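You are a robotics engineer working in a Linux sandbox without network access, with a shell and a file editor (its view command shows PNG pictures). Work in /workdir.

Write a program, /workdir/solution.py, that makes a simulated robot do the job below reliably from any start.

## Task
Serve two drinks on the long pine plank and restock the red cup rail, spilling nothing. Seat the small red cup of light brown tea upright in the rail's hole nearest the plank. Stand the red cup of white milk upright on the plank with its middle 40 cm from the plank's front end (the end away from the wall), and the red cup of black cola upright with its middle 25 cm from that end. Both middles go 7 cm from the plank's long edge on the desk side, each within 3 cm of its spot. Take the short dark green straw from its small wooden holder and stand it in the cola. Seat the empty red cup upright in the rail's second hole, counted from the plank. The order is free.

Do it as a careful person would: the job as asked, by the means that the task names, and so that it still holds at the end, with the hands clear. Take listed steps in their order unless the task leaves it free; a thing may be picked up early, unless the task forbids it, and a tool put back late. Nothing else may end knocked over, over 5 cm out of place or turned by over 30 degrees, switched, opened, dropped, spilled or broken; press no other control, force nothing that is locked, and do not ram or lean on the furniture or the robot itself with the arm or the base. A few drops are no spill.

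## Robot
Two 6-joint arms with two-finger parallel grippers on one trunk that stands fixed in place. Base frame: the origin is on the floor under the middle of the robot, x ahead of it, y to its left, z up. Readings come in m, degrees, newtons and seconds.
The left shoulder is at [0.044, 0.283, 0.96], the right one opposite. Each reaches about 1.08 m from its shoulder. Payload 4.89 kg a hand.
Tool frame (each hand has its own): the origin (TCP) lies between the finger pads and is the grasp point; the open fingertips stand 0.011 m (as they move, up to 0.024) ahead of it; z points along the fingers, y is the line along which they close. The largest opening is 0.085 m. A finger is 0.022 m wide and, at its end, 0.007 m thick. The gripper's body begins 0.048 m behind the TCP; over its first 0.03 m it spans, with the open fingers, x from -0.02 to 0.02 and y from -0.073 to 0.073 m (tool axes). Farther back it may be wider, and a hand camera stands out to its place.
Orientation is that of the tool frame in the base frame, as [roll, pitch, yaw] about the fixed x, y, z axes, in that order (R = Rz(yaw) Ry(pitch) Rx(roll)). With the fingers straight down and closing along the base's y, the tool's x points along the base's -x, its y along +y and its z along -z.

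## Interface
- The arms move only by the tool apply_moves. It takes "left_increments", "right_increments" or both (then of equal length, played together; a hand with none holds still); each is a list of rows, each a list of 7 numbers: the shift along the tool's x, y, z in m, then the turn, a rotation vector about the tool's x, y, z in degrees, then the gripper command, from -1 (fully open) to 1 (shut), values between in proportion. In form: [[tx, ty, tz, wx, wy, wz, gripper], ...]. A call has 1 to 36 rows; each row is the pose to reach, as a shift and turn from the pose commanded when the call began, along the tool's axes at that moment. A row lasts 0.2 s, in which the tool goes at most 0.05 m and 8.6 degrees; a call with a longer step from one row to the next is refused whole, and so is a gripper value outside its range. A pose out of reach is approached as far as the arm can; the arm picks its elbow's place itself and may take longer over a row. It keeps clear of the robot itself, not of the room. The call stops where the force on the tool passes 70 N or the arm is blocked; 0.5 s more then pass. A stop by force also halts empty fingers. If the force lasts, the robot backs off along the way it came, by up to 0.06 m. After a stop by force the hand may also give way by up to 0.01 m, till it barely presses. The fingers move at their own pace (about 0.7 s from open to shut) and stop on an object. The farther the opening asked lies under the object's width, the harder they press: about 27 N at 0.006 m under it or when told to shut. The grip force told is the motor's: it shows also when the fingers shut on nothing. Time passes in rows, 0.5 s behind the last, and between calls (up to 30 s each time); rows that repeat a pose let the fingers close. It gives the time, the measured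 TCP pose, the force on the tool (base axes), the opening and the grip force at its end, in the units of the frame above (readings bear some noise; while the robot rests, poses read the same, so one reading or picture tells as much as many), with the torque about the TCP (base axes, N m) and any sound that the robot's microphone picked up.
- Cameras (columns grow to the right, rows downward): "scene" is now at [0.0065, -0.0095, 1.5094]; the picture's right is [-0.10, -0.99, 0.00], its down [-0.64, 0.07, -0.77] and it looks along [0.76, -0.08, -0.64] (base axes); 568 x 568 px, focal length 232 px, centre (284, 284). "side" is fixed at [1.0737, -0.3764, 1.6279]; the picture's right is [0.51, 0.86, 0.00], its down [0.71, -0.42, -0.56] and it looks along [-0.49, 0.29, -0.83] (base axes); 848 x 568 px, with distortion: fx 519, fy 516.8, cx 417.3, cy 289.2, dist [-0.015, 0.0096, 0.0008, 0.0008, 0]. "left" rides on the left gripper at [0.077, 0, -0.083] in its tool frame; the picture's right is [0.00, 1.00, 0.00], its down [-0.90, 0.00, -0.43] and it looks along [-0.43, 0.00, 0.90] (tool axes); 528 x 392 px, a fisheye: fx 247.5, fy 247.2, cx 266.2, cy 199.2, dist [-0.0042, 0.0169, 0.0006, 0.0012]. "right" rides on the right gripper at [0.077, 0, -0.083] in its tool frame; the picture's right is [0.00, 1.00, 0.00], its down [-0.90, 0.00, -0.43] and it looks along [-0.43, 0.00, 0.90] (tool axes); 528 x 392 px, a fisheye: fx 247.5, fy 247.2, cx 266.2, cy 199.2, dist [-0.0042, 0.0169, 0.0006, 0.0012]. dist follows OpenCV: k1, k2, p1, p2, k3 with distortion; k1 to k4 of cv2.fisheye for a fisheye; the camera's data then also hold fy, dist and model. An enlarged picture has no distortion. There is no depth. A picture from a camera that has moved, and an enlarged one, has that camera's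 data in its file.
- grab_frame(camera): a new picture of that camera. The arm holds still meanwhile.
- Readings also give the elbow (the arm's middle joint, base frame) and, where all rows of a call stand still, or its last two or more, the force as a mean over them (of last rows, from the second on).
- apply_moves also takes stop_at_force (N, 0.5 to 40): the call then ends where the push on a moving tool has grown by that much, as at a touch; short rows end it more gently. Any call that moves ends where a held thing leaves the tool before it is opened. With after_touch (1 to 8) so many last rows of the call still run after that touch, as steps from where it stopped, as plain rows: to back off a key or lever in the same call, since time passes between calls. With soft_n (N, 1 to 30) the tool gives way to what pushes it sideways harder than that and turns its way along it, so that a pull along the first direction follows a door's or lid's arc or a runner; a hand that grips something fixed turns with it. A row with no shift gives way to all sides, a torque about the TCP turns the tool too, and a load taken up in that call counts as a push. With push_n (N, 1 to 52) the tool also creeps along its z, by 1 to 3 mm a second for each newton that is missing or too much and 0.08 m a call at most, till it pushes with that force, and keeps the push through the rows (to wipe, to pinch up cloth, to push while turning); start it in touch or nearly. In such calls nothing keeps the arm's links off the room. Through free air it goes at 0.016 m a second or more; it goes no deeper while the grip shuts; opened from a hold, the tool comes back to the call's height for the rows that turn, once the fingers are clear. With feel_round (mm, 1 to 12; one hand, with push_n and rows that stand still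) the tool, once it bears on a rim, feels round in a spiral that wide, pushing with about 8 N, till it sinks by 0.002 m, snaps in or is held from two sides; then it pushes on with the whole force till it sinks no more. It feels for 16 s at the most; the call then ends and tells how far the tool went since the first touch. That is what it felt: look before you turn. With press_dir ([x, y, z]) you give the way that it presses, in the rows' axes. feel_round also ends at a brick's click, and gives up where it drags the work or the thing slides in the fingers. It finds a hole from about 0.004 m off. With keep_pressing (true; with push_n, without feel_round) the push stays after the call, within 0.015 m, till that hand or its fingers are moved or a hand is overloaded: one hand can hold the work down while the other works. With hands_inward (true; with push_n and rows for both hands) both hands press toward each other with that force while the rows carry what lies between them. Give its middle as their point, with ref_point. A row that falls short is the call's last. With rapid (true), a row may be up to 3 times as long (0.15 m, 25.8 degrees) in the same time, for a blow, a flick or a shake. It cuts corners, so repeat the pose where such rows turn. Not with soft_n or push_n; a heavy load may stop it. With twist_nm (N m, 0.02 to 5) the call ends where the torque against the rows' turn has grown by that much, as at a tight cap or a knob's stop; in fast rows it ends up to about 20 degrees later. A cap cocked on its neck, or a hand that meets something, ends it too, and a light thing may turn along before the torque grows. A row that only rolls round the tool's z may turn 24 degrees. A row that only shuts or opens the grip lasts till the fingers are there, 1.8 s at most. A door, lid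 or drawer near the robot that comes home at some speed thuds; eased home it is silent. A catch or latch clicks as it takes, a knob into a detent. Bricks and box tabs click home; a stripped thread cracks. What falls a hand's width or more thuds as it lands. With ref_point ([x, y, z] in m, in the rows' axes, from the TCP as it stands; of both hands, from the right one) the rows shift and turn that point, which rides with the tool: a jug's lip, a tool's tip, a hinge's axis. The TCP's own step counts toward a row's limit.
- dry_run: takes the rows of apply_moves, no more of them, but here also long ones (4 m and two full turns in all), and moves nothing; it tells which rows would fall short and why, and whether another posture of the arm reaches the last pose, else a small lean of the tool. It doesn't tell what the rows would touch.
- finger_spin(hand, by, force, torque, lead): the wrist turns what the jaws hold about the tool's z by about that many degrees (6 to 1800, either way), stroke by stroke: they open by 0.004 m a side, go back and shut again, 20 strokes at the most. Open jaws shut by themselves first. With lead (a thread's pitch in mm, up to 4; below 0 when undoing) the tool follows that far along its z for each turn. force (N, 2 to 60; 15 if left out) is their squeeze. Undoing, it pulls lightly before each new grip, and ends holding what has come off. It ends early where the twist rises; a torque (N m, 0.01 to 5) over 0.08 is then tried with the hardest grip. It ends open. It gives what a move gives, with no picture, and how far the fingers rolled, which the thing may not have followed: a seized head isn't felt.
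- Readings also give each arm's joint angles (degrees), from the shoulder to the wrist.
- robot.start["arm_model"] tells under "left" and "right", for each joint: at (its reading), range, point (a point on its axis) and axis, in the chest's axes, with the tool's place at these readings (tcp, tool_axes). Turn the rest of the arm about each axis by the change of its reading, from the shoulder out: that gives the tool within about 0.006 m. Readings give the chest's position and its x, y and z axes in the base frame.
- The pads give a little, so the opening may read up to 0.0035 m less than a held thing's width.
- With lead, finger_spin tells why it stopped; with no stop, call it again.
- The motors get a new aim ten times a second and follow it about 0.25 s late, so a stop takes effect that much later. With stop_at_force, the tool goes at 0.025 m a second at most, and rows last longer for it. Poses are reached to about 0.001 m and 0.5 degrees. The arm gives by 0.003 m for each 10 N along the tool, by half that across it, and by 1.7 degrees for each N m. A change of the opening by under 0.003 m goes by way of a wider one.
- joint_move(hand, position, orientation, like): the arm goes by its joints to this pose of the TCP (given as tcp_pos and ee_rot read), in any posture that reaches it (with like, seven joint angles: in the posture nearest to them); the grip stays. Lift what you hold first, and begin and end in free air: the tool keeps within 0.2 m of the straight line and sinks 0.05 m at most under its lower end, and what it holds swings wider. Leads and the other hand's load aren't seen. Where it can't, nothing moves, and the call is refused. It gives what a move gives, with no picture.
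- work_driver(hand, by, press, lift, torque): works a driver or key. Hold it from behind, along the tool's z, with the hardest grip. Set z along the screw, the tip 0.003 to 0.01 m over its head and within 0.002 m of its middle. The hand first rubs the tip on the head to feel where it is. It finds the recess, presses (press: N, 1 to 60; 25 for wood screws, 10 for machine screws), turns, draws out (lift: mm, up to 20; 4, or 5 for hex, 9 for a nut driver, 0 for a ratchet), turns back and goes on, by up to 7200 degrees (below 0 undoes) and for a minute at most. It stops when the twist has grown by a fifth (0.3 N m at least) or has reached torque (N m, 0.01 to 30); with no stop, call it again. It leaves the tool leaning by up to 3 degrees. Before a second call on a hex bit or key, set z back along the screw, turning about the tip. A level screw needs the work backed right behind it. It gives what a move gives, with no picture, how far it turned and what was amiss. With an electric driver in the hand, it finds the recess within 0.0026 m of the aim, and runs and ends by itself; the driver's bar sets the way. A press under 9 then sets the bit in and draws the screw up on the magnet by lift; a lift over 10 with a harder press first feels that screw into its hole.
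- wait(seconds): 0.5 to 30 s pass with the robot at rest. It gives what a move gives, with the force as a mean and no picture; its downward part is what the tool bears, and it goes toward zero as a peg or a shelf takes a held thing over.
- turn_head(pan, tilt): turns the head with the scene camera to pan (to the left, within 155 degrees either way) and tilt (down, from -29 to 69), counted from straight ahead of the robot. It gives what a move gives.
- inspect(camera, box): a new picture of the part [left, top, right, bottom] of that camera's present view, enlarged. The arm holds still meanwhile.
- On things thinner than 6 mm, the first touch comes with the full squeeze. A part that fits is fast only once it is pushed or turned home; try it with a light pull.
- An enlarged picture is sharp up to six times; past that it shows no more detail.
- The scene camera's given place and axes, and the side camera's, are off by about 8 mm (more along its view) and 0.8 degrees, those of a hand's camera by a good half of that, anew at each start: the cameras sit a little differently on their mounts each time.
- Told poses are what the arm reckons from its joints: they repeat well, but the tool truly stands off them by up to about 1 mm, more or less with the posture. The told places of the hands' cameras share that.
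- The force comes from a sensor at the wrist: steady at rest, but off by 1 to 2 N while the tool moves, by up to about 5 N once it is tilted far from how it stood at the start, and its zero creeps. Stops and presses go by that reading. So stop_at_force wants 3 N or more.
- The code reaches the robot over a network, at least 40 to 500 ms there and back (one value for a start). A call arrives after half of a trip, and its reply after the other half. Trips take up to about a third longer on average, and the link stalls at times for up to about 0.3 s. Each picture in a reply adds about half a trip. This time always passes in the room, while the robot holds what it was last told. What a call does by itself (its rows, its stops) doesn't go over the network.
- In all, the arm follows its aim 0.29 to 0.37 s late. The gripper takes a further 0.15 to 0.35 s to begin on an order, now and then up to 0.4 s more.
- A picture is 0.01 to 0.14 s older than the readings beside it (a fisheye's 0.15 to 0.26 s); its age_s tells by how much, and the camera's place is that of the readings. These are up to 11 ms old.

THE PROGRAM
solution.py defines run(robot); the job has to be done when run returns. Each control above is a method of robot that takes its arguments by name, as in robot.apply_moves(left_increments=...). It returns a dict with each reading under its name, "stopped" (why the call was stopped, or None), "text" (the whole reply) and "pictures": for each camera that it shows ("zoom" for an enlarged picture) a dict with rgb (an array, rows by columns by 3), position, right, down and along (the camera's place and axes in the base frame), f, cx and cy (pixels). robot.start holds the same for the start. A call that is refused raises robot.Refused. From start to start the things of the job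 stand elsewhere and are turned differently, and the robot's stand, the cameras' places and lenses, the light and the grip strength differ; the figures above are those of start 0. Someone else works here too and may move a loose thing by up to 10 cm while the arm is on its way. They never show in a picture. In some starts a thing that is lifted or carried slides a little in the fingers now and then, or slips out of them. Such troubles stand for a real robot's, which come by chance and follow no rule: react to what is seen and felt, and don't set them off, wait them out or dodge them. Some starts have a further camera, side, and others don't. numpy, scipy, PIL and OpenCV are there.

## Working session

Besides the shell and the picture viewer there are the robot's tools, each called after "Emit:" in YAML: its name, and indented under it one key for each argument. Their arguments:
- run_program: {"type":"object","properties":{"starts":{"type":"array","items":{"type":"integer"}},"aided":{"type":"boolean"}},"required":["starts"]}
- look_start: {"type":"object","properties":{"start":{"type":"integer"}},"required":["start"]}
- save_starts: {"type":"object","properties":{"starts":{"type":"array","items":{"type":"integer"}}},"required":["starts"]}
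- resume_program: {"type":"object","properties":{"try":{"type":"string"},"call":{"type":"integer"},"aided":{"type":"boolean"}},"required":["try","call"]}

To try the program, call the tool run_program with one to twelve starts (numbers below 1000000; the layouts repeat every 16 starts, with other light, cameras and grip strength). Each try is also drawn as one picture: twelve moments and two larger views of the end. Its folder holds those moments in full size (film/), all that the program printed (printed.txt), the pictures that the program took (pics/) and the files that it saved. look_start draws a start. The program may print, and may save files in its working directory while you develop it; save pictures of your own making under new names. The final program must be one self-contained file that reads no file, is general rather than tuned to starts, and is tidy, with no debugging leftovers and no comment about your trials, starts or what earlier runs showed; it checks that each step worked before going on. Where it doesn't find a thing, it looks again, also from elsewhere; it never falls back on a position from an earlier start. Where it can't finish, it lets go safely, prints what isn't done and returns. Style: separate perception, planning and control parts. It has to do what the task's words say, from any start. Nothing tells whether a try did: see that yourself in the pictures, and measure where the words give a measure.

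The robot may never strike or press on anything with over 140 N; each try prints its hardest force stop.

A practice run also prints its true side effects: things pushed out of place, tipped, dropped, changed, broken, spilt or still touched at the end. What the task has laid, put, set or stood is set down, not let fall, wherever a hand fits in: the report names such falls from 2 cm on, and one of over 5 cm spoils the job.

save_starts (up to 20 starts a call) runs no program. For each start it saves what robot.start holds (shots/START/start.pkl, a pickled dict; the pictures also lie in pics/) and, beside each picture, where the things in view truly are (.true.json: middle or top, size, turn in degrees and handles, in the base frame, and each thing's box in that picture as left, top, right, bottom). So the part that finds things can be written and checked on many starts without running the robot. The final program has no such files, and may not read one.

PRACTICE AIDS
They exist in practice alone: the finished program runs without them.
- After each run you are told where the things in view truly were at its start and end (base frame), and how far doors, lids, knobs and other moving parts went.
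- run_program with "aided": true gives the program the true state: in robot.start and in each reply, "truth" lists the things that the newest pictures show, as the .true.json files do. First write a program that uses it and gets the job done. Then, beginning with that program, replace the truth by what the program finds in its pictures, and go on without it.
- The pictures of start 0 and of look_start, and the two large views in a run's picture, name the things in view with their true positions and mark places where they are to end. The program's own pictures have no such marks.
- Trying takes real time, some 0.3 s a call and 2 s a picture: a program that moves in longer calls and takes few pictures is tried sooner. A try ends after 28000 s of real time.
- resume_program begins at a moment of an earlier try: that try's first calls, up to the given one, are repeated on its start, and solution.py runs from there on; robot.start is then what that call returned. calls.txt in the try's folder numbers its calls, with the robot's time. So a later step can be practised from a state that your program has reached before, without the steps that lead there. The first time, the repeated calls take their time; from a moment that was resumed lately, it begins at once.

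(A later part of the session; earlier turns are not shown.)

```bash
cd /workdir && sed -n 980,1450p final.py
```

```text
            if self.can_reach(pose.at_least(height)):
                with suppress(OutOfReach):
                    self.move(pose.at_least(height))
                    return pose
        raise OutOfReach("no clear pose is in reach")

    def rest(self, height=0.0):
        self.go_over([REST[self.side]], height)

    def feel(self, shift, step):
        """Go by up to `shift`, a `step` each row; tell whether something was touched."""
        count = min(int(np.ceil(np.linalg.norm(shift) / step)), 36)
        shares = np.arange(1, count + 1) / count
        return bool(self.play(self.pose.shifted(shift), shares, stop_at_force=3))

    def set_opening(self, opening):
        if opening != self.asked_opening:
            self.asked_opening = opening
            self.play(self.pose, [1, 1, 1])

    def pinch(self, ready, approach):
        """Approach by feel and shut the fingers; tell whether they hold something."""
        self.set_opening(PINCH_OPENING)
        self.move(ready)
        self.feel(approach, 0.002)
        self.set_opening(0.0)
        if not self.is_holding():
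            self.set_opening(PINCH_OPENING)
            return False
        return True

    def set_down(self, release):
        """Lower a pinched thing till it touches, let go and draw the fingers back."""
        self.move(release.shifted(LANDING * UP))
        if not self.is_holding():
            raise Setback("the load has left the hand")
        self.feel(-(LANDING + OVERTRAVEL) * UP, 0.0012)
        self.set_opening(PINCH_OPENING)
        self.move(self.pose.drawn_back(HOVER))

    def look(self, enlarged=False):
        if enlarged:
            lens = self.robot.start["pictures"][self.side]
            corners = np.array([[-0.4, -0.65], [0.4, 0.15]]) * lens["f"] + [lens["cx"], lens["cy"]]
            reply = self.robot.inspect(camera=self.side, box=corners.astype(int).ravel().tolist())
        else:
            reply = self.robot.grab_frame(camera=self.side)
        pose = self.measured()
        picture = reply["pictures"]["zoom" if enlarged else self.side]
        gripper = Gripper(pose.position, pose.rotation.as_matrix(), self.reading("gripper_width"))
        view = View(dict(picture, position=pose.to_base(self.camera_place)), gripper)
        view.remount(self.mount)
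        return view


class Lookout:
    """Takes the cameras to where they see, and keeps the knowledge of the bench up to date."""

    def __init__(self, robot, arm):
        self.robot, self.arm = robot, arm
        self.bench = None

    def look_from(self, poses, enlarged=False):
        if self.bench is None:
            self.arm.go_over(poses, 0.0)
        else:
            clear = (pose for pose in poses if self.bench.clearance(pose, WIDEST) > 0.02)
            self.arm.move(self.arm.go_over(clear, self.bench.travel_height))
        if self.arm.asked_opening < VIEW_OPENING:
            self.arm.set_opening(VIEW_OPENING)
        return self.arm.look(enlarged)

    def views_from(self, stations, enlarged=False):
        """One view from each station that the arm can get to."""
        for poses in stations:
            with suppress(Setback):
                yield self.look_from(poses, enlarged)

    def head_views(self):
        yield View(self.robot.grab_frame(camera="scene")["pictures"]["scene"])
        self.arm.rest()
        for pan in (0, 35, -35):
            self.robot.turn_head(pan=pan, tilt=50)
            yield View(self.robot.grab_frame(camera="scene")["pictures"]["scene"])

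    def survey(self):
        """Find the rail with the head, then measure the whole bench with the hand."""
        ahead = np.array([0.7, 0.0, USUAL_DESK_HEIGHT + RAIL_HEIGHT])
        rails = filter(None, (find_rail(view, ahead, 0.7) for view in self.head_views()))
        for attempt, rail in enumerate(rails):
            try:
                self.measure_bench(rail, list(self.views_from(survey_viewpoints(rail, attempt))))
                return
            except Setback as setback:
                print(f"Looking again: {setback}.")
        raise Setback("the rail and the plank were not found")

    def measure_bench(self, rail, views):
        around = rail.point(-0.05, -0.12) + 0.04 * UP
        rims = group_rings([rim for view in views for rim in find_rims(view, around, 0.4, 0.06)])
        holes = group_rings([hole for view in views
                             for hole in find_holes(view, rail.middle, 0.26)])
        rims = [group for group in rims if len(group) > 1]
        holes = [group for group in holes if len(group) > 2]
        if not holes or len(rims) + len(holes) < 4:
            raise Setback("too few cups and holes were seen")
        self.arm.mount, misfit = calibrate_mount(views, rims + holes)
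        holes, cups = list(map(locate, holes)), list(map(locate, rims))
        holes += taken_holes(holes, cups)
        rail = find_rail(views[0], at_height(rail.middle, np.median(holes, axis=0)[2]), 0.35)
        plank = rail and find_plank(views, guess_plank(rail))
        holes = plank and holes_in_order(rail, holes)
        if misfit > 1 or not holes or len(holes) < len(HOLE_NUMBER):
            raise Setback("the views of the rail and the plank do not agree")
        self.bench = Bench(rail, plank, holes, {})
        for cup in cups:
            self.identify(cup)

    def identify(self, place, turn=0):
        """Look into the cup near a place, if any, and note it; give its contents and rim."""
        stations = [overhead_viewpoints(place, self.bench.rail.heading + turn)]
        for view in self.views_from(stations, enlarged=True):
            for rim in find_rims(view, place, 0.03, 0.03):
                if rim.centre[2] > self.bench.desk_height + CREST_HEIGHT / 2:
                    name = contents_of(rim)
                    self.bench.cups[name] = rim.centre
                    return name, rim
        return None, None

    def sight_cup(self, name):
        """Look down on a cup, and search for it if it is not where it was."""
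        last = self.bench.cups.pop(name, None)
        if last is not None:
            for turn in (0, -60):
                found, rim = self.identify(last, turn)
                if found == name:
                    return rim
                if found is None:
                    break
        spots = self.bench.search_spots(self.bench.rail.middle if last is None else last)
        for spot in spots if last is None else [last, *spots]:
            station = viewpoints(spot, 0.3, self.bench.rail.heading - 45, -GAZE_LEAN)
            for view in self.views_from([station]):
                around = at_height(spot, self.bench.rail.middle[2] + 0.04)
                for seen in find_rims(view, around, 0.22, 0.05):
                    known = self.bench.cups.values()
                    if all(flat_distance(seen.centre, cup) > 0.02 for cup in known):
                        found, rim = self.identify(seen.centre)
                        if found == name:
                            return rim
        raise Setback(f"the {name} cup is not standing anywhere in view")

    def sight_from_side(self, name, rim):
        """Fix a cup's height, which a view from above tells only roughly."""
        outward = heading_of(rim.centre - ARM_ROOT)
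        stations = [viewpoints(rim.centre, 0.2, outward + turn, 20) for turn in (45, -45)]
        others = [other for view in self.views_from(stations, enlarged=True)
                  for other in find_rims(view, rim.centre, 0.015, 0.02)]
        self.bench.cups[name] = locate([rim, *others])

    def sight_toppled_cup(self):
        """Search the desk and the plank for a toppled cup, and look down on it."""
        bench, rail = self.bench, self.bench.rail
        for spot in bench.search_spots(rail.middle):
            for view in self.views_from([viewpoints(spot, 0.3, rail.heading - 45, -GAZE_LEAN)]):
                for seen in find_toppled_cups(view, bench.ground_under(spot), 0.2, rail):
                    ground = bench.ground_under(seen.mouth)
                    for closer in self.views_from([overhead_viewpoints(seen.mouth, 45)], True):
                        for cup in find_toppled_cups(closer, ground, 0.075, rail):
                            return cup
        raise Setback("no toppled cup is in view")

    def sight_spot(self, name):
        """Check that a cup's spot is free, and measure it anew if it is a hole."""
        spot = self.bench.spot(name)
        for turn in (0, -45, -90):
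            view = self.look_from(overhead_viewpoints(spot + HOLE_DEPTH * UP,
                                                      self.bench.rail.heading + turn))
            for rim in find_rims(view, spot + CREST_HEIGHT * UP, CUP_SPACING, 0.015):
                found, _ = self.identify(rim.centre)
                if found:
                    raise Setback(f"the {found} cup already stands on the spot")
            if name not in HOLE_NUMBER:
                return
            for hole in find_holes(view, spot + HOLE_DEPTH * UP, 0.01):
                top = view.slide(hole.centre, self.bench.rail.middle[2])
                self.bench.holes[HOLE_NUMBER[name]] = top
                return
        raise Setback("the hole does not look free")

    def measure_straw(self, near):
        outward = heading_of(near - ARM_ROOT)
        stations = [viewpoints(near, 0.2, outward + turn, 20) for turn in (45, -45, 0)]
        bars = [find_bar(view, near, 0.09) for view in self.views_from(stations, enlarged=True)]
        bars = list(filter(None, bars))
        return locate_straw(bars) if len(bars) > 1 else None

    def sight_straw(self, near):
        """Search for the straw outward from a place, and measure how it stands or lies."""
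        spots = [near, *self.bench.search_spots(near)]
        for turn, spot in product((0, -50), spots):
            station = viewpoints(spot, 0.33, heading_of(spot - ARM_ROOT) + turn, 20)
            for view in self.views_from([station], enlarged=True):
                bar = find_bar(view, spot, 0.2)
                straw = bar and self.measure_straw(bar.ends.mean(axis=0))
                if straw:
                    self.bench.straw = straw
                    return straw
        raise Setback("the straw is nowhere in view")

    def straw_is_in_cola(self):
        cup = self.bench.cups["cola"]
        outward = heading_of(cup - ARM_ROOT)
        stations = [viewpoints(cup, 0.2, outward + turn, lean)
                    for turn, lean in ((0, 8), (70, 8), (0, -25))]
        return any(straw_shows_in(view, cup) for view in self.views_from(stations, enlarged=True))


class Job:
    """The steps of the job, each checked and tried again where it has not worked."""

    def __init__(self, robot):
        self.arm = Arm(robot, "right")
        self.helper = Arm(robot, "left")
        self.lookout = Lookout(robot, self.arm)
        self.straw_last_seen = None
        self.undone = list(STEPS)

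    @property
    def bench(self):
        return self.lookout.bench

    def work(self):
        self.helper.rest()
        self.lookout.survey()
        self.straw_last_seen = self.bench.rail.point(self.bench.rail.length / 2, -0.1)
        self.attempt(self.find_holder)
        for _ in range(ROUNDS):
            for name in list(self.undone):
                if self.is_due(name) and self.attempt(self.serve, name):
                    self.undone.remove(name)
            if not self.undone:
                self.undone = [name for name in STEPS if not self.attempt(self.check, name)]
            if not self.undone:
                return

    def is_due(self, name):
        if name == "straw":
            return "cola" not in self.undone
        return self.bench.cups_on_spot(name) <= {name}

    def attempt(self, step, *arguments):
        try:
            step(*arguments)
        except Setback as setback:
            print(f"Setback: {setback}.")
            self.let_go(self.arm)
            return False
        return True

    def serve(self, name):
        if name == "straw":
            self.serve_straw()
        elif not self.bench.is_served(name):
            self.serve_cup(name)
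        self.check(name)

    def check(self, name):
        if name == "straw":
            if "cola" not in self.bench.cups or not self.lookout.straw_is_in_cola():
                raise Setback("the straw does not stand in the cola")
        else:
            rim = self.lookout.sight_cup(name)
            if not self.bench.is_served(name):
                self.lookout.sight_from_side(name, rim)
            if not self.bench.is_served(name):
                raise Setback(f"the {name} cup is not on its spot")

    def let_go(self, arm):
        """Put down whatever is still held, and rise clear."""
        if arm.is_holding():
            while arm.pose.position[2] > self.bench.desk_height + 0.03:
                if arm.feel(-HOVER * UP, 0.002):
                    break
            arm.set_opening(arm.asked_opening + PINCH_OPENING)
        arm.move(arm.pose.at_least(self.bench.travel_height))

    def withdraw(self):
        if self.bench is not None:
            self.let_go(self.arm)
            self.arm.rest()

    def serve_cup(self, name):
        if name == "empty" and name not in self.bench.cups:
            self.attempt(self.right_cup)
        if name not in self.bench.cups_on_spot(name):
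            self.lookout.sight_spot(name)
        self.take_cup(name)
        try:
            self.put_cup(name, self.bench.spot(name) + CREST_HEIGHT * UP)
        except Setback:
            if self.arm.is_holding():
                self.put_cup(name, self.bench.cups[name])
            raise

    def right_cup(self):
        """Pick up the empty cup where it lies on its side, and stand it on the plank."""
        arm, bench = self.arm, self.bench
        cup = self.lookout.sight_toppled_cup()
        approach = 0.02 * toward(heading_of(-cup.way))
        grips = righting_grips(bench, cup, approach)
        if all(map(bench.failures_like, grips)):
            self.free_cup(cup)
            return
        self.pinch_or_fetch(grips, approach)
        held = ToppledCup(arm.pose.to_tool(cup.mouth), arm.pose.rotation.inv().apply(cup.way))
        height = bench.travel_height + HOVER
        arm.go_over([Pose(at_height(arm.pose.position, height), lean=20)], bench.travel_height)
        release = arm.go_over(righting_releases(bench, held), height)
        arm.set_down(release)
        bench.cups["empty"] = release.to_base(held.mouth)

    def free_cup(self, cup):
        """Push a lying cup gently away from whatever keeps the fingers from its mouth."""
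        arm, bench = self.arm, self.bench
        starts = sorted(freeing_poses(bench, cup), key=bench.failures_like)
        start = arm.go_over(starts, bench.travel_height)
        bench.failed_grips.append(start)
        arm.set_opening(0.0)
        arm.move(start.shifted(HOVER * UP))
        if arm.feel(-HOVER * UP, 0.002) or arm.feel(stroke_through(cup, start.position), 0.002):
            raise Setback("the lying cup could not be pushed free")

    def pinch(self, arm, grips, approach, height):
        """Pinch a thing with the first grip in reach, leaving those that have failed till last."""
        grip = arm.go_over(sorted(grips, key=self.bench.failures_like), height)
        if not arm.pinch(grip, approach):
            self.bench.failed_grips.append(grip)
            raise Setback("the fingers closed on nothing")

    def pinch_or_fetch(self, grips, approach):
        """Pinch a thing; if it lies out of reach, have the other arm lay it nearer instead."""
        try:
            self.pinch(self.arm, grips, approach, self.bench.travel_height + HOVER)
        except OutOfReach:
            self.fetch([grip for grip in grips if abs(grip.lean) <= 30], approach)
            raise

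    def fetch(self, grips, approach):
        helper, height = self.helper, self.bench.travel_height
        self.arm.rest(height)
        try:
            self.pinch(helper, grips, approach, height)
            helper.set_down(helper.go_over(handover_poses(self.bench, helper.pose), height))
        finally:
            self.let_go(helper)
            helper.rest()

    def take_cup(self, name):
        """Measure a cup from above and from close by, and take hold of it."""
        arm, bench = self.arm, self.bench
        from_above = self.lookout.sight_cup(name)
        grips = cup_poses(bench, name, from_above.centre, (0, 10, 20, 30))
        grip = arm.go_over(sorted(grips, key=bench.failures_like), bench.travel_height)
        arm.set_opening(HOLDS[name].opening)
        arm.move(grip.shifted(HOVER * UP))
        from_near = find_rims(arm.look(), from_above.centre, 0.005, 0.01)
        try:
            if not from_near:
                raise Setback(f"the {name} cup is not seen under the hand")
            bench.cups[name] = locate([from_above, from_near[0]])
            self.close_on_cup(name, grip.shifted(bench.cups[name] - from_above.centre))
        except Setback:
            bench.failed_grips.append(grip)
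            raise

    def close_on_cup(self, name, grip):
        arm, hold = self.arm, HOLDS[name]
        arm.move(grip.drawn_back(HOVER))
        if arm.feel(grip.position - arm.pose.position, 0.004):
            raise Setback(f"the fingers met something on their way to the {name} cup")
        arm.set_opening(hold.closing)
        if not arm.is_holding():
            arm.set_opening(hold.opening)
            raise Setback(f"the fingers found no hold on the {name} cup")

    def held_rim(self, name):
        """The held cup's place in the tool frame; one that is felt but not seen hangs low."""
        rim = HOLDS[name].rim_in_tool
        slide = find_slide(self.arm.look(), rim)
        if slide is None and not self.arm.is_holding():
            raise Setback(f"the {name} cup has left the hand")
        return rim + (LOWEST_HANG if slide is None else slide) * UP

    def put_cup(self, name, place):
        """Carry the held cup to a place, lower it till it stands and let go."""
        arm, bench = self.arm, self.bench
        height = bench.highest_between(arm.pose.position, place, name) + CREST_HEIGHT + HOVER
        release = arm.go_over(cup_poses(bench, name, place, [arm.pose.lean]), height)
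        arm.move(release.shifted(HOVER * UP))
        for nudge in NUDGES:
            arm.move(Pose.bringing(self.held_rim(name) + nudge, place + LANDING * UP,
                                   *release.angles))
            touched = arm.feel(-(LANDING + 0.02) * UP, 0.0012)
            if touched and arm.pose.to_base(self.held_rim(name))[2] < place[2] + 0.008:
                arm.set_opening(HOLDS[name].opening)
                bench.cups[name] = place
                return
        raise Setback(f"the {name} cup does not go down onto its spot")

    def find_holder(self):
        straw = self.lookout.sight_straw(self.straw_last_seen).whole()
        self.straw_last_seen = self.bench.holder = straw.foot + 0.022 * straw.way

    def serve_straw(self):
        arm, bench = self.arm, self.bench
        rim = self.lookout.sight_cup("cola")
        bench.cups["cola"] = rim.view.slide(rim.centre, bench.plank.middle[2] + CREST_HEIGHT)
        if bench.straw is None or flat_distance(bench.straw.tip, rim.centre) < STRAW_LENGTH:
            if self.lookout.straw_is_in_cola():
                return
        held = self.take_straw(self.lookout.sight_straw(self.straw_last_seen))
        grip = arm.pose
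        try:
            self.put_straw(held)
        except Setback:
            if arm.is_holding():
                arm.move(arm.go_over([grip.shifted(HOVER * UP)], arm.pose.position[2]))
            raise
        finally:
            self.straw_last_seen = at_height(arm.pose.position, bench.rail.middle[2])

    def take_straw(self, straw):
        """Pinch the straw near one end; give its place in the tool frame."""
        grips = [grip.shifted(LANDING * UP) for grip in straw_grips(self.bench)]
        self.pinch_or_fetch(grips, -(LANDING + OVERTRAVEL) * UP)
        self.bench.straw = None
        ends = self.arm.measured().to_tool(np.array([straw.tip, straw.foot])) * [1, 0, 1]
        return Straw(*sorted(ends, key=np.linalg.norm)).whole()

    def held_straw(self, held):
        """The held straw's place in the tool frame, after it may have slid along its length."""
        pose = self.arm.measured()
        foot = find_held_foot(self.arm.look(), Straw(*map(pose.to_base, (held.tip, held.foot))))
        if foot is None or not self.arm.is_holding():
            raise Setback("the straw is not seen in the hand")
        return Straw(pose.to_tool(foot) + STRAW_LENGTH * held.way, pose.to_tool(foot))

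    def put_straw(self, held):
        """Turn the held straw upright, lower it into the cola and let go."""
        arm, bench = self.arm, self.bench
        height = bench.cups["cola"][2] + np.linalg.norm(held.foot) + HOVER
        arm.move(arm.pose.at_least(height))
        held = self.held_straw(held)
        release = arm.go_over(straw_releases(bench, held), height)
        if not find_rims(arm.look(), bench.cups["cola"], 0.008, 0.01):
            raise Setback("the cola is no longer under the straw")
        arm.move(release.shifted(LANDING * UP))
        arm.feel(-LANDING * UP, 0.002)
        bench.straw = Straw(*map(arm.pose.to_base, (held.tip, held.foot)))
        arm.set_opening(PINCH_OPENING)


def run(robot):
    job = Job(robot)
    for stage in (job.work, job.withdraw):
        try:
            stage()
        except (Setback, robot.Refused) as setback:
            print(f"Stopped: {setback}.")
    print(f"Not done: {', '.join(job.undone)}." if job.undone else "All done.")
```

Emit:
run_program:
  starts: [164,165,166,167,168,169,170,171,172,173,174,175]

```text
start 164: the program ran to its end; ended at 365 s after 248 calls; force stops 0; side effects: none; picture: runs/052_start164/film.png
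truly, at the start (base frame, m): blue-marked cup middle [0.61, -0.164, 0.832], turned -146.0 degrees; fourth cup rail hole top [0.567, -0.065, 0.775], turned -90.0 degrees; cup middle [0.569, 0.028, 0.799], turned 10.0 degrees; serving plank top [0.8, -0.18, 0.808], turned -90.0 degrees; cup middle [0.563, 0.116, 0.799], turned -40.0 degrees; short stirring straw middle [0.671, 0.225, 0.791], turned -50.0 degrees; cup middle [0.743, 0.069, 0.774], turned -86.0 degrees; third cup rail hole top [0.569, 0.028, 0.775], turned -90.0 degrees; straw holder middle [0.668, 0.229, 0.764], turned -50.0 degrees; usb connector middle [0.888, 0.253, 0.755], turned -74.0 degrees; barrel connector middle [0.892, 0.298, 0.755], turned -115.0 degrees
truly, at the end (base frame, m): blue-marked cup middle [0.567, -0.065, 0.799], turned -145.0 degrees; fourth cup rail hole top [0.567, -0.065, 0.775], turned -90.0 degrees; cup middle [0.899, -0.183, 0.832], turned 10.0 degrees; serving plank top [0.8, -0.18, 0.808], turned -90.0 degrees; cup middle [0.752, -0.181, 0.832], turned -40.0 degrees; short stirring straw middle [0.752, -0.189, 0.843], turned -27.0 degrees; cup middle [0.568, 0.026, 0.799], turned -85.0 degrees; third cup rail hole top [0.569, 0.028, 0.775], turned -90.0 degrees
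truly, parts that move: tripod head knob turns from 0 (shut) to 270 (open) degrees: 0 at the start, 0 to 0 on the way, 0 at the end; tripod head plate turns from 0 (shut) to 180 (open) degrees: 0 at the start, 0 to 0 on the way, 0 at the end; hole punch lever turns from 0 (shut) to 20 (open) degrees: -0 at the start, -0 to -0 on the way, -0 at the end
All done.

start 165: the program ran to its end; ended at 391 s after 230 calls; force stops 0; side effects: none; picture: runs/052_start165/film.png
truly, at the start (base frame, m): blue-marked cup middle [0.603, -0.192, 0.832], turned 4.0 degrees; fourth cup rail hole top [0.517, -0.115, 0.775], turned -90.0 degrees; cup middle [0.519, -0.022, 0.799], turned 10.0 degrees; serving plank top [0.75, -0.23, 0.808], turned -90.0 degrees; cup middle [0.513, 0.066, 0.799], turned -40.0 degrees; short stirring straw middle [0.621, 0.175, 0.791], turned -50.0 degrees; cup middle [0.73, 0.02, 0.774], turned -90.0 degrees; third cup rail hole top [0.519, -0.022, 0.775], turned -90.0 degrees; straw holder middle [0.618, 0.179, 0.764], turned -50.0 degrees
truly, at the end (base frame, m): blue-marked cup middle [0.517, -0.116, 0.799], turned 5.0 degrees; fourth cup rail hole top [0.517, -0.115, 0.775], turned -90.0 degrees; cup middle [0.85, -0.233, 0.832], turned 11.0 degrees; serving plank top [0.75, -0.23, 0.808], turned -90.0 degrees; cup middle [0.702, -0.232, 0.832], turned -39.0 degrees; short stirring straw middle [0.702, -0.239, 0.843], turned -30.0 degrees; cup middle [0.52, -0.023, 0.799], turned -90.0 degrees; third cup rail hole top [0.519, -0.022, 0.775], turned -90.0 degrees
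truly, parts that move: tripod head plate turns from 0 (shut) to 180 (open) degrees: 0 at the start, 0 to 0 on the way, 0 at the end; tripod head knob turns from 0 (shut) to 270 (open) degrees: 0 at the start, 0 to 0 on the way, 0 at the end
All done.

start 166: the program ran to its end; ended at 354 s after 242 calls; force stops 0; side effects: none; picture: runs/052_start166/film.png
truly, at the start (base frame, m): blue-marked cup middle [0.649, -0.205, 0.832], turned -102.0 degrees; fourth cup rail hole top [0.567, -0.065, 0.775], turned -90.0 degrees; cup middle [0.569, 0.028, 0.799], turned 10.0 degrees; serving plank top [0.8, -0.18, 0.808], turned -90.0 degrees; cup middle [0.563, 0.116, 0.799], turned -40.0 degrees; short stirring straw middle [0.671, 0.225, 0.791], turned -50.0 degrees; cup middle [0.752, 0.087, 0.774], turned 172.0 degrees; third cup rail hole top [0.569, 0.028, 0.775], turned -90.0 degrees; straw holder middle [0.668, 0.229, 0.764], turned -50.0 degrees
truly, at the end (base frame, m): blue-marked cup middle [0.567, -0.066, 0.799], turned -102.0 degrees; fourth cup rail hole top [0.567, -0.065, 0.775], turned -90.0 degrees; cup middle [0.901, -0.179, 0.832], turned 11.0 degrees; serving plank top [0.8, -0.18, 0.808], turned -90.0 degrees; cup middle [0.751, -0.18, 0.832], turned -39.0 degrees; short stirring straw middle [0.751, -0.18, 0.847], turned -37.0 degrees; cup middle [0.569, 0.028, 0.799], turned 176.0 degrees; third cup rail hole top [0.569, 0.028, 0.775], turned -90.0 degrees
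truly, parts that move: tripod head plate turns from 0 (shut) to 180 (open) degrees: 0 at the start, 0 to 0 on the way, 0 at the end; hole punch lever turns from 0 (shut) to 20 (open) degrees: -0 at the start, -0 to -0 on the way, -0 at the end; tripod head knob turns from 0 (shut) to 270 (open) degrees: 0 at the start, 0 to 0 on the way, 0 at the end
All done.

start 167: the program ran to its end; ended at 383 s after 245 calls; force stops 0; side effects: none; picture: runs/052_start167/film.png
truly, at the start (base frame, m): blue-marked cup middle [0.653, -0.19, 0.832], turned -112.0 degrees; fourth cup rail hole top [0.567, -0.115, 0.775], turned -90.0 degrees; cup middle [0.569, -0.022, 0.799], turned 10.0 degrees; serving plank top [0.8, -0.23, 0.808], turned -90.0 degrees; cup middle [0.563, 0.066, 0.799], turned -40.0 degrees; short stirring straw middle [0.671, 0.175, 0.791], turned -50.0 degrees; cup middle [0.731, 0.019, 0.774], turned -23.0 degrees; third cup rail hole top [0.569, -0.022, 0.775], turned -90.0 degrees; straw holder middle [0.668, 0.179, 0.764], turned -50.0 degrees
truly, at the end (base frame, m): blue-marked cup middle [0.568, -0.116, 0.799], turned -113.0 degrees; fourth cup rail hole top [0.567, -0.115, 0.775], turned -90.0 degrees; cup middle [0.902, -0.23, 0.832], turned 13.0 degrees; serving plank top [0.8, -0.23, 0.808], turned -90.0 degrees; cup middle [0.751, -0.231, 0.832], turned -39.0 degrees; short stirring straw middle [0.751, -0.23, 0.847], turned -34.0 degrees; cup middle [0.569, -0.022, 0.799], turned -19.0 degrees; third cup rail hole top [0.569, -0.022, 0.775], turned -90.0 degrees
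truly, parts that move: tripod head knob turns from 0 (shut) to 270 (open) degrees: 0 at the start, 0 to 0 on the way, 0 at the end; tripod head plate turns from 0 (shut) to 180 (open) degrees: 0 at the start, 0 to 0 on the way, 0 at the end
All done.

start 168: the program ran to its end; ended at 357 s after 246 calls; force stops 0; side effects: none; picture: runs/052_start168/film.png
truly, at the start (base frame, m): blue-marked cup middle [0.633, -0.154, 0.832], turned 148.0 degrees; fourth cup rail hole top [0.567, -0.065, 0.775], turned -90.0 degrees; cup middle [0.569, 0.028, 0.799], turned 10.0 degrees; serving plank top [0.8, -0.18, 0.808], turned -90.0 degrees; cup middle [0.563, 0.116, 0.799], turned -40.0 degrees; short stirring straw middle [0.671, 0.225, 0.791], turned -50.0 degrees; cup middle [0.72, 0.084, 0.774], turned -58.0 degrees; third cup rail hole top [0.569, 0.028, 0.775], turned -90.0 degrees; straw holder middle [0.668, 0.229, 0.764], turned -50.0 degrees
truly, at the end (base frame, m): blue-marked cup middle [0.567, -0.066, 0.799], turned 147.0 degrees; fourth cup rail hole top [0.567, -0.065, 0.775], turned -90.0 degrees; cup middle [0.902, -0.179, 0.832], turned 12.0 degrees; serving plank top [0.8, -0.18, 0.808], turned -90.0 degrees; cup middle [0.752, -0.18, 0.832], turned -37.0 degrees; short stirring straw middle [0.752, -0.18, 0.847], turned -37.0 degrees; cup middle [0.569, 0.028, 0.799], turned -54.0 degrees; third cup rail hole top [0.569, 0.028, 0.775], turned -90.0 degrees
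truly, parts that move: tripod head knob turns from 0 (shut) to 270 (open) degrees: 0 at the start, 0 to 0 on the way, 0 at the end; tripod head plate turns from 0 (shut) to 180 (open) degrees: 0 at the start, 0 to 0 on the way, 0 at the end; hole punch lever turns from 0 (shut) to 20 (open) degrees: -0 at the start, -0 to -0 on the way, -0 at the end
All done.

start 169: the program ran to its end; ended at 377 s after 231 calls; force stops 0; side effects: none; picture: runs/052_start169/film.png
truly, at the start (base frame, m): blue-marked cup middle [0.537, -0.159, 0.832], turned -142.0 degrees; fourth cup rail hole top [0.467, -0.015, 0.775], turned -90.0 degrees; cup middle [0.469, 0.078, 0.799], turned 10.0 degrees; serving plank top [0.7, -0.13, 0.808], turned -90.0 degrees; cup middle [0.463, 0.166, 0.799], turned -40.0 degrees; short stirring straw middle [0.571, 0.275, 0.791], turned -50.0 degrees; cup middle [0.694, 0.112, 0.774], turned -129.0 degrees; third cup rail hole top [0.469, 0.078, 0.775], turned -90.0 degrees; straw holder middle [0.568, 0.279, 0.764], turned -50.0 degrees; usb connector middle [0.788, 0.303, 0.755], turned -74.0 degrees; barrel connector middle [0.792, 0.348, 0.755], turned -115.0 degrees; tripod head knob middle [0.973, -0.282, 0.803], turned to 0.0 degrees (shut 0.0, open 270.0); tripod head plate middle [0.996, -0.345, 0.833], turned to 0.0 degrees (shut 0.0, open 180.0); tripod head middle [0.985, -0.324, 0.815], turned -94.0 degrees; measuring spoon middle [1.044, -0.069, 0.859], turned 86.0 degrees; spoon rest middle [1.042, -0.121, 0.834], turned -107.0 degrees
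truly, at the end (base frame, m): blue-marked cup middle [0.467, -0.016, 0.799], turned -142.0 degrees; fourth cup rail hole top [0.467, -0.015, 0.775], turned -90.0 degrees; cup middle [0.801, -0.13, 0.832], turned 11.0 degrees; serving plank top [0.7, -0.13, 0.808], turned -90.0 degrees; cup middle [0.652, -0.13, 0.832], turned -39.0 degrees; short stirring straw middle [0.652, -0.13, 0.847], turned -37.0 degrees; cup middle [0.469, 0.077, 0.799], turned -127.0 degrees; third cup rail hole top [0.469, 0.078, 0.775], turned -90.0 degrees
truly, parts that move: tripod head knob turns from 0 (shut) to 270 (open) degrees: 0 at the start, 0 to 0 on the way, 0 at the end; tripod head plate turns from 0 (shut) to 180 (open) degrees: 0 at the start, 0 to 0 on the way, 0 at the end
All done.

start 170: the program ran to its end; ended at 422 s after 230 calls; force stops 0; side effects: none; picture: runs/052_start170/film.png
truly, at the start (base frame, m): blue-marked cup middle [0.603, -0.131, 0.832], turned 95.0 degrees; fourth cup rail hole top [0.517, -0.065, 0.775], turned -90.0 degrees; cup middle [0.519, 0.028, 0.799], turned 10.0 degrees; serving plank top [0.75, -0.18, 0.808], turned -90.0 degrees; cup middle [0.513, 0.116, 0.799], turned -40.0 degrees; short stirring straw middle [0.621, 0.225, 0.791], turned -50.0 degrees; cup middle [0.752, 0.062, 0.774], turned 93.0 degrees; third cup rail hole top [0.519, 0.028, 0.775], turned -90.0 degrees; straw holder middle [0.618, 0.229, 0.764], turned -50.0 degrees; usb connector middle [0.838, 0.253, 0.755], turned -74.0 degrees; barrel connector middle [0.842, 0.298, 0.755], turned -115.0 degrees
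truly, at the end (base frame, m): blue-marked cup middle [0.517, -0.066, 0.799], turned 94.0 degrees; fourth cup rail hole top [0.517, -0.065, 0.775], turned -90.0 degrees; cup middle [0.851, -0.18, 0.832], turned 12.0 degrees; serving plank top [0.75, -0.18, 0.808], turned -90.0 degrees; cup middle [0.702, -0.18, 0.832], turned -39.0 degrees; short stirring straw middle [0.702, -0.188, 0.843], turned -20.0 degrees; cup middle [0.519, 0.028, 0.799], turned 95.0 degrees; third cup rail hole top [0.519, 0.028, 0.775], turned -90.0 degrees
truly, parts that move: tripod head plate turns from 0 (shut) to 180 (open) degrees: 0 at the start, 0 to 0 on the way, 0 at the end; tripod head knob turns from 0 (shut) to 270 (open) degrees: 0 at the start, 0 to 0 on the way, 0 at the end
All done.

start 171: the program ran to its end; ended at 425 s after 236 calls; force stops 0; side effects: none; picture: runs/052_start171/film.png
truly, at the start (base frame, m): blue-marked cup middle [0.552, -0.151, 0.832], turned 0.0 degrees; fourth cup rail hole top [0.467, -0.065, 0.775], turned -90.0 degrees; cup middle [0.469, 0.028, 0.799], turned 10.0 degrees; serving plank top [0.7, -0.18, 0.808], turned -90.0 degrees; cup middle [0.463, 0.116, 0.799], turned -40.0 degrees; short stirring straw middle [0.571, 0.225, 0.791], turned -50.0 degrees; cup middle [0.626, 0.055, 0.774], turned 26.0 degrees; third cup rail hole top [0.469, 0.028, 0.775], turned -90.0 degrees; straw holder middle [0.568, 0.229, 0.764], turned -50.0 degrees; usb connector middle [0.788, 0.253, 0.755], turned -74.0 degrees; barrel connector middle [0.792, 0.298, 0.755], turned -115.0 degrees
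truly, at the end (base frame, m): blue-marked cup middle [0.467, -0.067, 0.799], turned 0.0 degrees; fourth cup rail hole top [0.467, -0.065, 0.775], turned -90.0 degrees; cup middle [0.802, -0.179, 0.832], turned 12.0 degrees; serving plank top [0.7, -0.18, 0.808], turned -90.0 degrees; cup middle [0.652, -0.179, 0.832], turned -39.0 degrees; short stirring straw middle [0.652, -0.187, 0.843], turned -12.0 degrees; cup middle [0.469, 0.028, 0.799], turned 27.0 degrees; third cup rail hole top [0.469, 0.028, 0.775], turned -90.0 degrees
truly, parts that move: tripod head knob turns from 0 (shut) to 270 (open) degrees: 0 at the start, 0 to 0 on the way, 0 at the end; tripod head plate turns from 0 (shut) to 180 (open) degrees: 0 at the start, 0 to 0 on the way, 0 at the end
All done.

start 172: the program ran to its end; ended at 359 s after 230 calls; force stops 0; side effects: none; picture: runs/052_start172/film.png
truly, at the start (base frame, m): blue-marked cup middle [0.587, -0.209, 0.832], turned -142.0 degrees; fourth cup rail hole top [0.517, -0.065, 0.775], turned -90.0 degrees; cup middle [0.519, 0.028, 0.799], turned 10.0 degrees; serving plank top [0.75, -0.18, 0.808], turned -90.0 degrees; cup middle [0.513, 0.116, 0.799], turned -40.0 degrees; short stirring straw middle [0.621, 0.225, 0.791], turned -50.0 degrees; cup middle [0.68, 0.082, 0.774], turned 46.0 degrees; third cup rail hole top [0.519, 0.028, 0.775], turned -90.0 degrees; straw holder middle [0.618, 0.229, 0.764], turned -50.0 degrees; usb connector middle [0.838, 0.253, 0.755], turned -74.0 degrees; barrel connector middle [0.842, 0.298, 0.755], turned -115.0 degrees
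truly, at the end (base frame, m): blue-marked cup middle [0.517, -0.066, 0.799], turned -142.0 degrees; fourth cup rail hole top [0.517, -0.065, 0.775], turned -90.0 degrees; cup middle [0.851, -0.18, 0.832], turned 11.0 degrees; serving plank top [0.75, -0.18, 0.808], turned -90.0 degrees; cup middle [0.701, -0.181, 0.832], turned -39.0 degrees; short stirring straw middle [0.693, -0.182, 0.843], turned -63.0 degrees; cup middle [0.518, 0.027, 0.799], turned 45.0 degrees; third cup rail hole top [0.519, 0.028, 0.775], turned -90.0 degrees
truly, parts that move: tripod head knob turns from 0 (shut) to 270 (open) degrees: 0 at the start, 0 to 0 on the way, 0 at the end; tripod head plate turns from 0 (shut) to 180 (open) degrees: 0 at the start, 0 to 0 on the way, 0 at the end
All done.

start 173: the program ran to its end; ended at 429 s after 246 calls; force stops 0; side effects: none; picture: runs/052_start173/film.png
truly, at the start (base frame, m): blue-marked cup middle [0.637, -0.209, 0.832], turned -142.0 degrees; fourth cup rail hole top [0.567, -0.065, 0.775], turned -90.0 degrees; cup middle [0.569, 0.028, 0.799], turned 10.0 degrees; serving plank top [0.8, -0.18, 0.808], turned -90.0 degrees; cup middle [0.563, 0.116, 0.799], turned -40.0 degrees; short stirring straw middle [0.671, 0.225, 0.791], turned -50.0 degrees; cup middle [0.754, 0.083, 0.774], turned -79.0 degrees; third cup rail hole top [0.569, 0.028, 0.775], turned -90.0 degrees; straw holder middle [0.668, 0.229, 0.764], turned -50.0 degrees
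truly, at the end (base frame, m): blue-marked cup middle [0.567, -0.066, 0.799], turned -142.0 degrees; fourth cup rail hole top [0.567, -0.065, 0.775], turned -90.0 degrees; cup middle [0.902, -0.18, 0.832], turned 11.0 degrees; serving plank top [0.8, -0.18, 0.808], turned -90.0 degrees; cup middle [0.751, -0.18, 0.832], turned -41.0 degrees; short stirring straw middle [0.751, -0.179, 0.847], turned -37.0 degrees; cup middle [0.569, 0.028, 0.799], turned -73.0 degrees; third cup rail hole top [0.569, 0.028, 0.775], turned -90.0 degrees
truly, parts that move: tripod head knob turns from 0 (shut) to 270 (open) degrees: 0 at the start, 0 to 0 on the way, 0 at the end; tripod head plate turns from 0 (shut) to 180 (open) degrees: 0 at the start, 0 to 0 on the way, 0 at the end; hole punch lever turns from 0 (shut) to 20 (open) degrees: -0 at the start, -0 to -0 on the way, -0 at the end
All done.

start 174: the program ran to its end; ended at 381 s after 236 calls; force stops 0; side effects: none; picture: runs/052_start174/film.png
truly, at the start (base frame, m): blue-marked cup middle [0.581, -0.221, 0.832], turned -115.0 degrees; fourth cup rail hole top [0.517, -0.065, 0.775], turned -90.0 degrees; cup middle [0.519, 0.028, 0.799], turned 10.0 degrees; serving plank top [0.75, -0.18, 0.808], turned -90.0 degrees; cup middle [0.513, 0.116, 0.799], turned -40.0 degrees; short stirring straw middle [0.621, 0.225, 0.791], turned -50.0 degrees; cup middle [0.716, 0.062, 0.774], turned -23.0 degrees; third cup rail hole top [0.519, 0.028, 0.775], turned -90.0 degrees; straw holder middle [0.618, 0.229, 0.764], turned -50.0 degrees; usb connector middle [0.838, 0.253, 0.755], turned -74.0 degrees; barrel connector middle [0.842, 0.298, 0.755], turned -115.0 degrees
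truly, at the end (base frame, m): blue-marked cup middle [0.518, -0.066, 0.799], turned -115.0 degrees; fourth cup rail hole top [0.517, -0.065, 0.775], turned -90.0 degrees; cup middle [0.852, -0.181, 0.832], turned 11.0 degrees; serving plank top [0.75, -0.18, 0.808], turned -90.0 degrees; cup middle [0.7, -0.18, 0.832], turned -38.0 degrees; short stirring straw middle [0.7, -0.179, 0.847], turned -38.0 degrees; cup middle [0.52, 0.027, 0.799], turned -19.0 degrees; third cup rail hole top [0.519, 0.028, 0.775], turned -90.0 degrees
truly, parts that move: tripod head knob turns from 0 (shut) to 270 (open) degrees: 0 at the start, 0 to 0 on the way, 0 at the end; tripod head plate turns from 0 (shut) to 180 (open) degrees: 0 at the start, 0 to 0 on the way, 0 at the end
All done.

start 175: the program ran to its end; ended at 364 s after 231 calls; force stops 0; side effects: none; picture: runs/052_start175/film.png
truly, at the start (base frame, m): blue-marked cup middle [0.542, -0.143, 0.832], turned 74.0 degrees; fourth cup rail hole top [0.467, -0.065, 0.775], turned -90.0 degrees; cup middle [0.469, 0.028, 0.799], turned 10.0 degrees; serving plank top [0.7, -0.18, 0.808], turned -90.0 degrees; cup middle [0.463, 0.116, 0.799], turned -40.0 degrees; short stirring straw middle [0.571, 0.225, 0.791], turned -50.0 degrees; cup middle [0.68, 0.07, 0.774], turned -90.0 degrees; third cup rail hole top [0.469, 0.028, 0.775], turned -90.0 degrees; straw holder middle [0.568, 0.229, 0.764], turned -50.0 degrees; barrel connector middle [0.792, 0.298, 0.755], turned -115.0 degrees; usb connector middle [0.788, 0.253, 0.755], turned -74.0 degrees; glass bowl middle [1.015, 0.203, 0.793], turned -90.0 degrees
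truly, at the end (base frame, m): blue-marked cup middle [0.467, -0.065, 0.799], turned 74.0 degrees; fourth cup rail hole top [0.467, -0.065, 0.775], turned -90.0 degrees; cup middle [0.801, -0.18, 0.832], turned 11.0 degrees; serving plank top [0.7, -0.18, 0.808], turned -90.0 degrees; cup middle [0.652, -0.18, 0.832], turned -39.0 degrees; short stirring straw middle [0.652, -0.179, 0.847], turned -39.0 degrees; cup middle [0.47, 0.028, 0.799], turned -89.0 degrees; third cup rail hole top [0.469, 0.028, 0.775], turned -90.0 degrees
truly, parts that move: tripod head knob turns from 0 (shut) to 270 (open) degrees: 0 at the start, 0 to 0 on the way, 0 at the end; tripod head plate turns from 0 (shut) to 180 (open) degrees: 0 at the start, 0 to 0 on the way, 0 at the end
All done.
```

View /workdir/runs/052_start171/film.png

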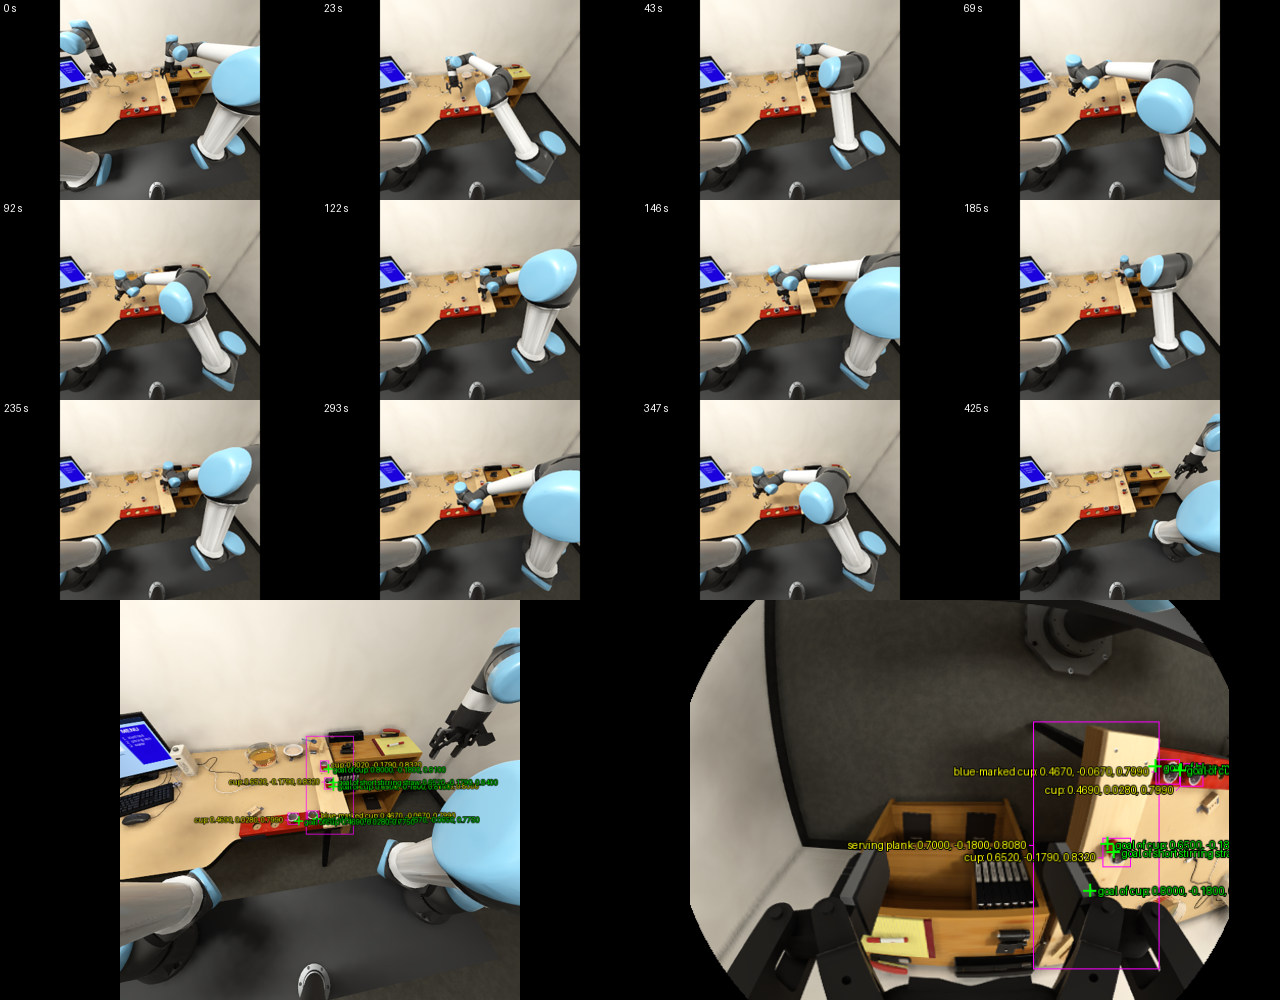

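```bash
cd /workdir && ls runs/052_start171 && tail -5 runs/052_start171/printed.txt && cat exp16.py && cat src/z_dev.py && cat ed.py
```

```text
calls.txt
film
film.png
pics
printed.txt
solution.py
All done.

def _run(robot):
    job=Job(robot); arm=job.arm
    rng=np.random.default_rng(int(robot.start['pictures']['scene']['rgb'].sum())); U=rng.uniform
    job.helper.rest(); job.lookout.survey(); bench=job.bench
    job.straw_last_seen = bench.rail.point(bench.rail.length / 2, -0.1); job.find_holder()
    for n in ('tea','milk','cola'): job.attempt(job.serve,n) or job.attempt(job.serve,n)
    xr=bench.rail.middle[0]+0.046; yp=bench.plank.middle[1]+bench.plank.width/2
    def true():
        T=robot.grab_frame(camera='right')['truth']; T=T['things'] if isinstance(T,dict) else T
        return [(round(1000*(t['centre'][0]-xr)),round(1000*(t['centre'][1]-yp)),t['tilt']) for t in T if t['name']=='cup' and t['centre'][2]<0.79]
    of=job.free_cup
    def fc(cup):
        a=true()
        try: of(cup)
        finally:
            arm.move(arm.pose.at_least(bench.travel_height)); arm.set_opening(VIEW_OPENING)
            print('FREE facing',round(heading_of(cup.way)),'stroke',round(heading_of(cup.middle-bench.failed_grips[-1].position)),a,'->',true())
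    job.free_cup=fc
    for h in ('rail','plank'):
        def lay():
            job.take_cup('empty')
            yaw=0 if h=='rail' else 80
            ps=(Pose(np.array([xr+U(0.08,0.25),yp+U(0.1,0.25),z]),yaw+U(-20,20),55) for z in np.linspace(0.82,0.9,400))
            arm.move(arm.go_over((p for p in ps if bench.clearance(p,0.03,'empty')>0.02),0.97))
            arm.set_opening(0.03); arm.play(arm.pose,[1]*10); job.let_go(arm); bench.cups.pop('empty')
        def push():
            cup=job.lookout.sight_toppled_cup(); f=heading_of(cup.way); w=toward(f)
            d=min([(cup.mouth[k]-e-0.0245*abs(w[1-k]))/-w[k]+0.008 for k,e in((0,xr),(1,yp)) if w[k]<-0.1]+[9])
            if d>0.3: raise Setback(f'faces {f:.0f}')
            ps=[Pose.bringing(0.0245*UP,at_height(cup.mouth-0.065*w,bench.desk_height+0.008),wrist_yaw(f+t)) for t in(90,-90)]
            st=arm.go_over([p for p in ps if min(bench.clearance(p.shifted(s*d*w),0.0) for s in np.linspace(0,1,9))>0.003],bench.travel_height)
            arm.set_opening(0.0); arm.move(st)
            for _ in range(3): arm.feel(d/3*w,0.003)
        if not ((job.attempt(lay) or job.attempt(lay)) and job.attempt(push)): print('COULD NOT SET UP',h)
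        for n in range(4):
            if job.attempt(job.serve,'empty'): print('SERVED',h,'try',n); break
        else: print('FAILED',h); break
    job.withdraw()


_run=run
def run(robot):
    import pickle,traceback,io,contextlib,inspect as ins
    log=[]; out=io.StringIO(); st={}
    def mm(v): return '('+' '.join(f'{x*1000:.1f}' for x in v)+')'
    def where(): return '>'.join([f.function for f in ins.stack(0)[2:] if f.function not in('run','work','attempt','play','w','<genexpr>','views_from','look_from','look','go_over') and 'solution' in f.filename][::-1][-4:])
    class P:
        start=robot.start; Refused=robot.Refused
        def __getattr__(s,n):
            def w(**k):
                o=getattr(robot,n)(**k); st['n']=st.get('n',0)+1
                if n=='apply_moves':
                    H='left' if 'left_increments' in k else 'right'
                    ex=[(a,o[a]) for a in o if not a.startswith(('left','right','chest','head','stopped')) and a not in('t','text','stopped','truth','pictures')]
                    if 'short' in o['text'] or 'reach' in o['text']: print('  TEXT',[l for l in o['text'].splitlines() if 'short' in l or 'reach' in l])
                    print(f"#{st['n']} {o['t']:.0f}s {where()} {'' if H=='right' else 'L'}{mm(o[H+'_tcp_pos'])} w{o[H+'_gripper_width']*1000:.1f} f{o[H+'_finger_force']} F{o[H+'_contact_force']} J{[int(j) for j in o[H+'_joint angles']]}",('STOP '+o['stopped'][:70]) if o['stopped'] else '',('EXTRA '+str(ex)) if ex else '')
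                elif n=='dry_run':
                    if 'every row' not in o['text']: print('  dry',where(),o['text'][:100].replace('\n',' '))
                elif 'pictures' in o: st['o']=o
                return o
            return w
    ol=Arm.look
    def look(s,enlarged=False):
        v=ol(s,enlarged); p=dict(list(st['o']['pictures'].values())[0]); p['rgb']=cv2.imencode('.png',p['rgb'])[1]; p['position']=v.told_eye
        print(f'  pic{len(log)}',where())
        T=st['o'].get('truth')
        if T and ('held_rim' in where() or 'held_straw' in where()):
            T=T['things'] if isinstance(T,dict) else T
            for t in sorted([t for t in T if t['name'].endswith('cup' if 'rim' in where() else 'straw')],key=lambda t:flat_distance(t['centre'],v.gripper.position))[:1]:
                print('    true',mm((np.array(t['centre'])+(0.022*UP if 'rim' in where() else 0)-v.gripper.position)@v.gripper.axes),'tilt',t['tilt'])
        log.append(dict(tag=where(),pic=p,tcp=v.gripper.position,rot=v.gripper.axes,width=v.gripper.opening,mount=s.mount,truth=st['o'].get('truth'))); return v
    Arm.look=look
    G=globals()
    def spy(n,f):
        o=G[n]
        def w(*a,**k):
            r=o(*a,**k); print('   ',n,f(r,*a) if r is not None else 'NONE'); return r
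        G[n]=w
    spy('find_slide',lambda r,*a:mm([r])); spy('contents_of',lambda r,m:r+mm(m.centre))
    spy('calibrate_mount',lambda r,v,g:f'{mm(r[0])} {r[1]:.2f} {[len(x) for x in g]}'); spy('find_plank',lambda r,*a:f'{mm(r.middle)} {r.heading:.2f} {r.width:.4f}')
    spy('locate_straw',lambda r,b:f'{len(b)} {mm(r.tip)} {mm(r.foot)} tilt {np.degrees(np.arccos(r.way[2])):.1f}'); spy('find_held_foot',lambda r,v,s:mm(r-s.foot)); spy('straw_shows_in',lambda r,*a:r); spy('find_bar',lambda r,*a:mm(r.ends.ravel()))
    with contextlib.redirect_stdout(out):
        try: _run(P())
        except Exception: print('CRASH',traceback.format_exc())
    open('trace.txt','w').write(out.getvalue()); pickle.dump(log,open('log.pkl','wb'))
    print('\n'.join(l[:150] for l in out.getvalue().splitlines() if not l.startswith(('#',' ')) or 'left the tool' in l or 'leant' in l or 'crack' in l))
def sub(f,a,b):
    f={'h':'src/a_head.py','p':'src/b_perception.py','l':'src/c_planning.py','c':'src/d_control.py','z':'src/z_dev.py'}.get(f,f)
    s=open(f).read(); assert s.count(a)==1,(s.count(a),a); open(f,'w').write(s.replace(a,b))
def between(f,a,b,new):
    f={'h':'src/a_head.py','p':'src/b_perception.py','l':'src/c_planning.py','c':'src/d_control.py','z':'src/z_dev.py'}.get(f,f)
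    s=open(f).read(); i=s.index(a); j=s.index(b,i+1) if b else len(s); open(f,'w').write(s[:i]+new+s[j:])
```

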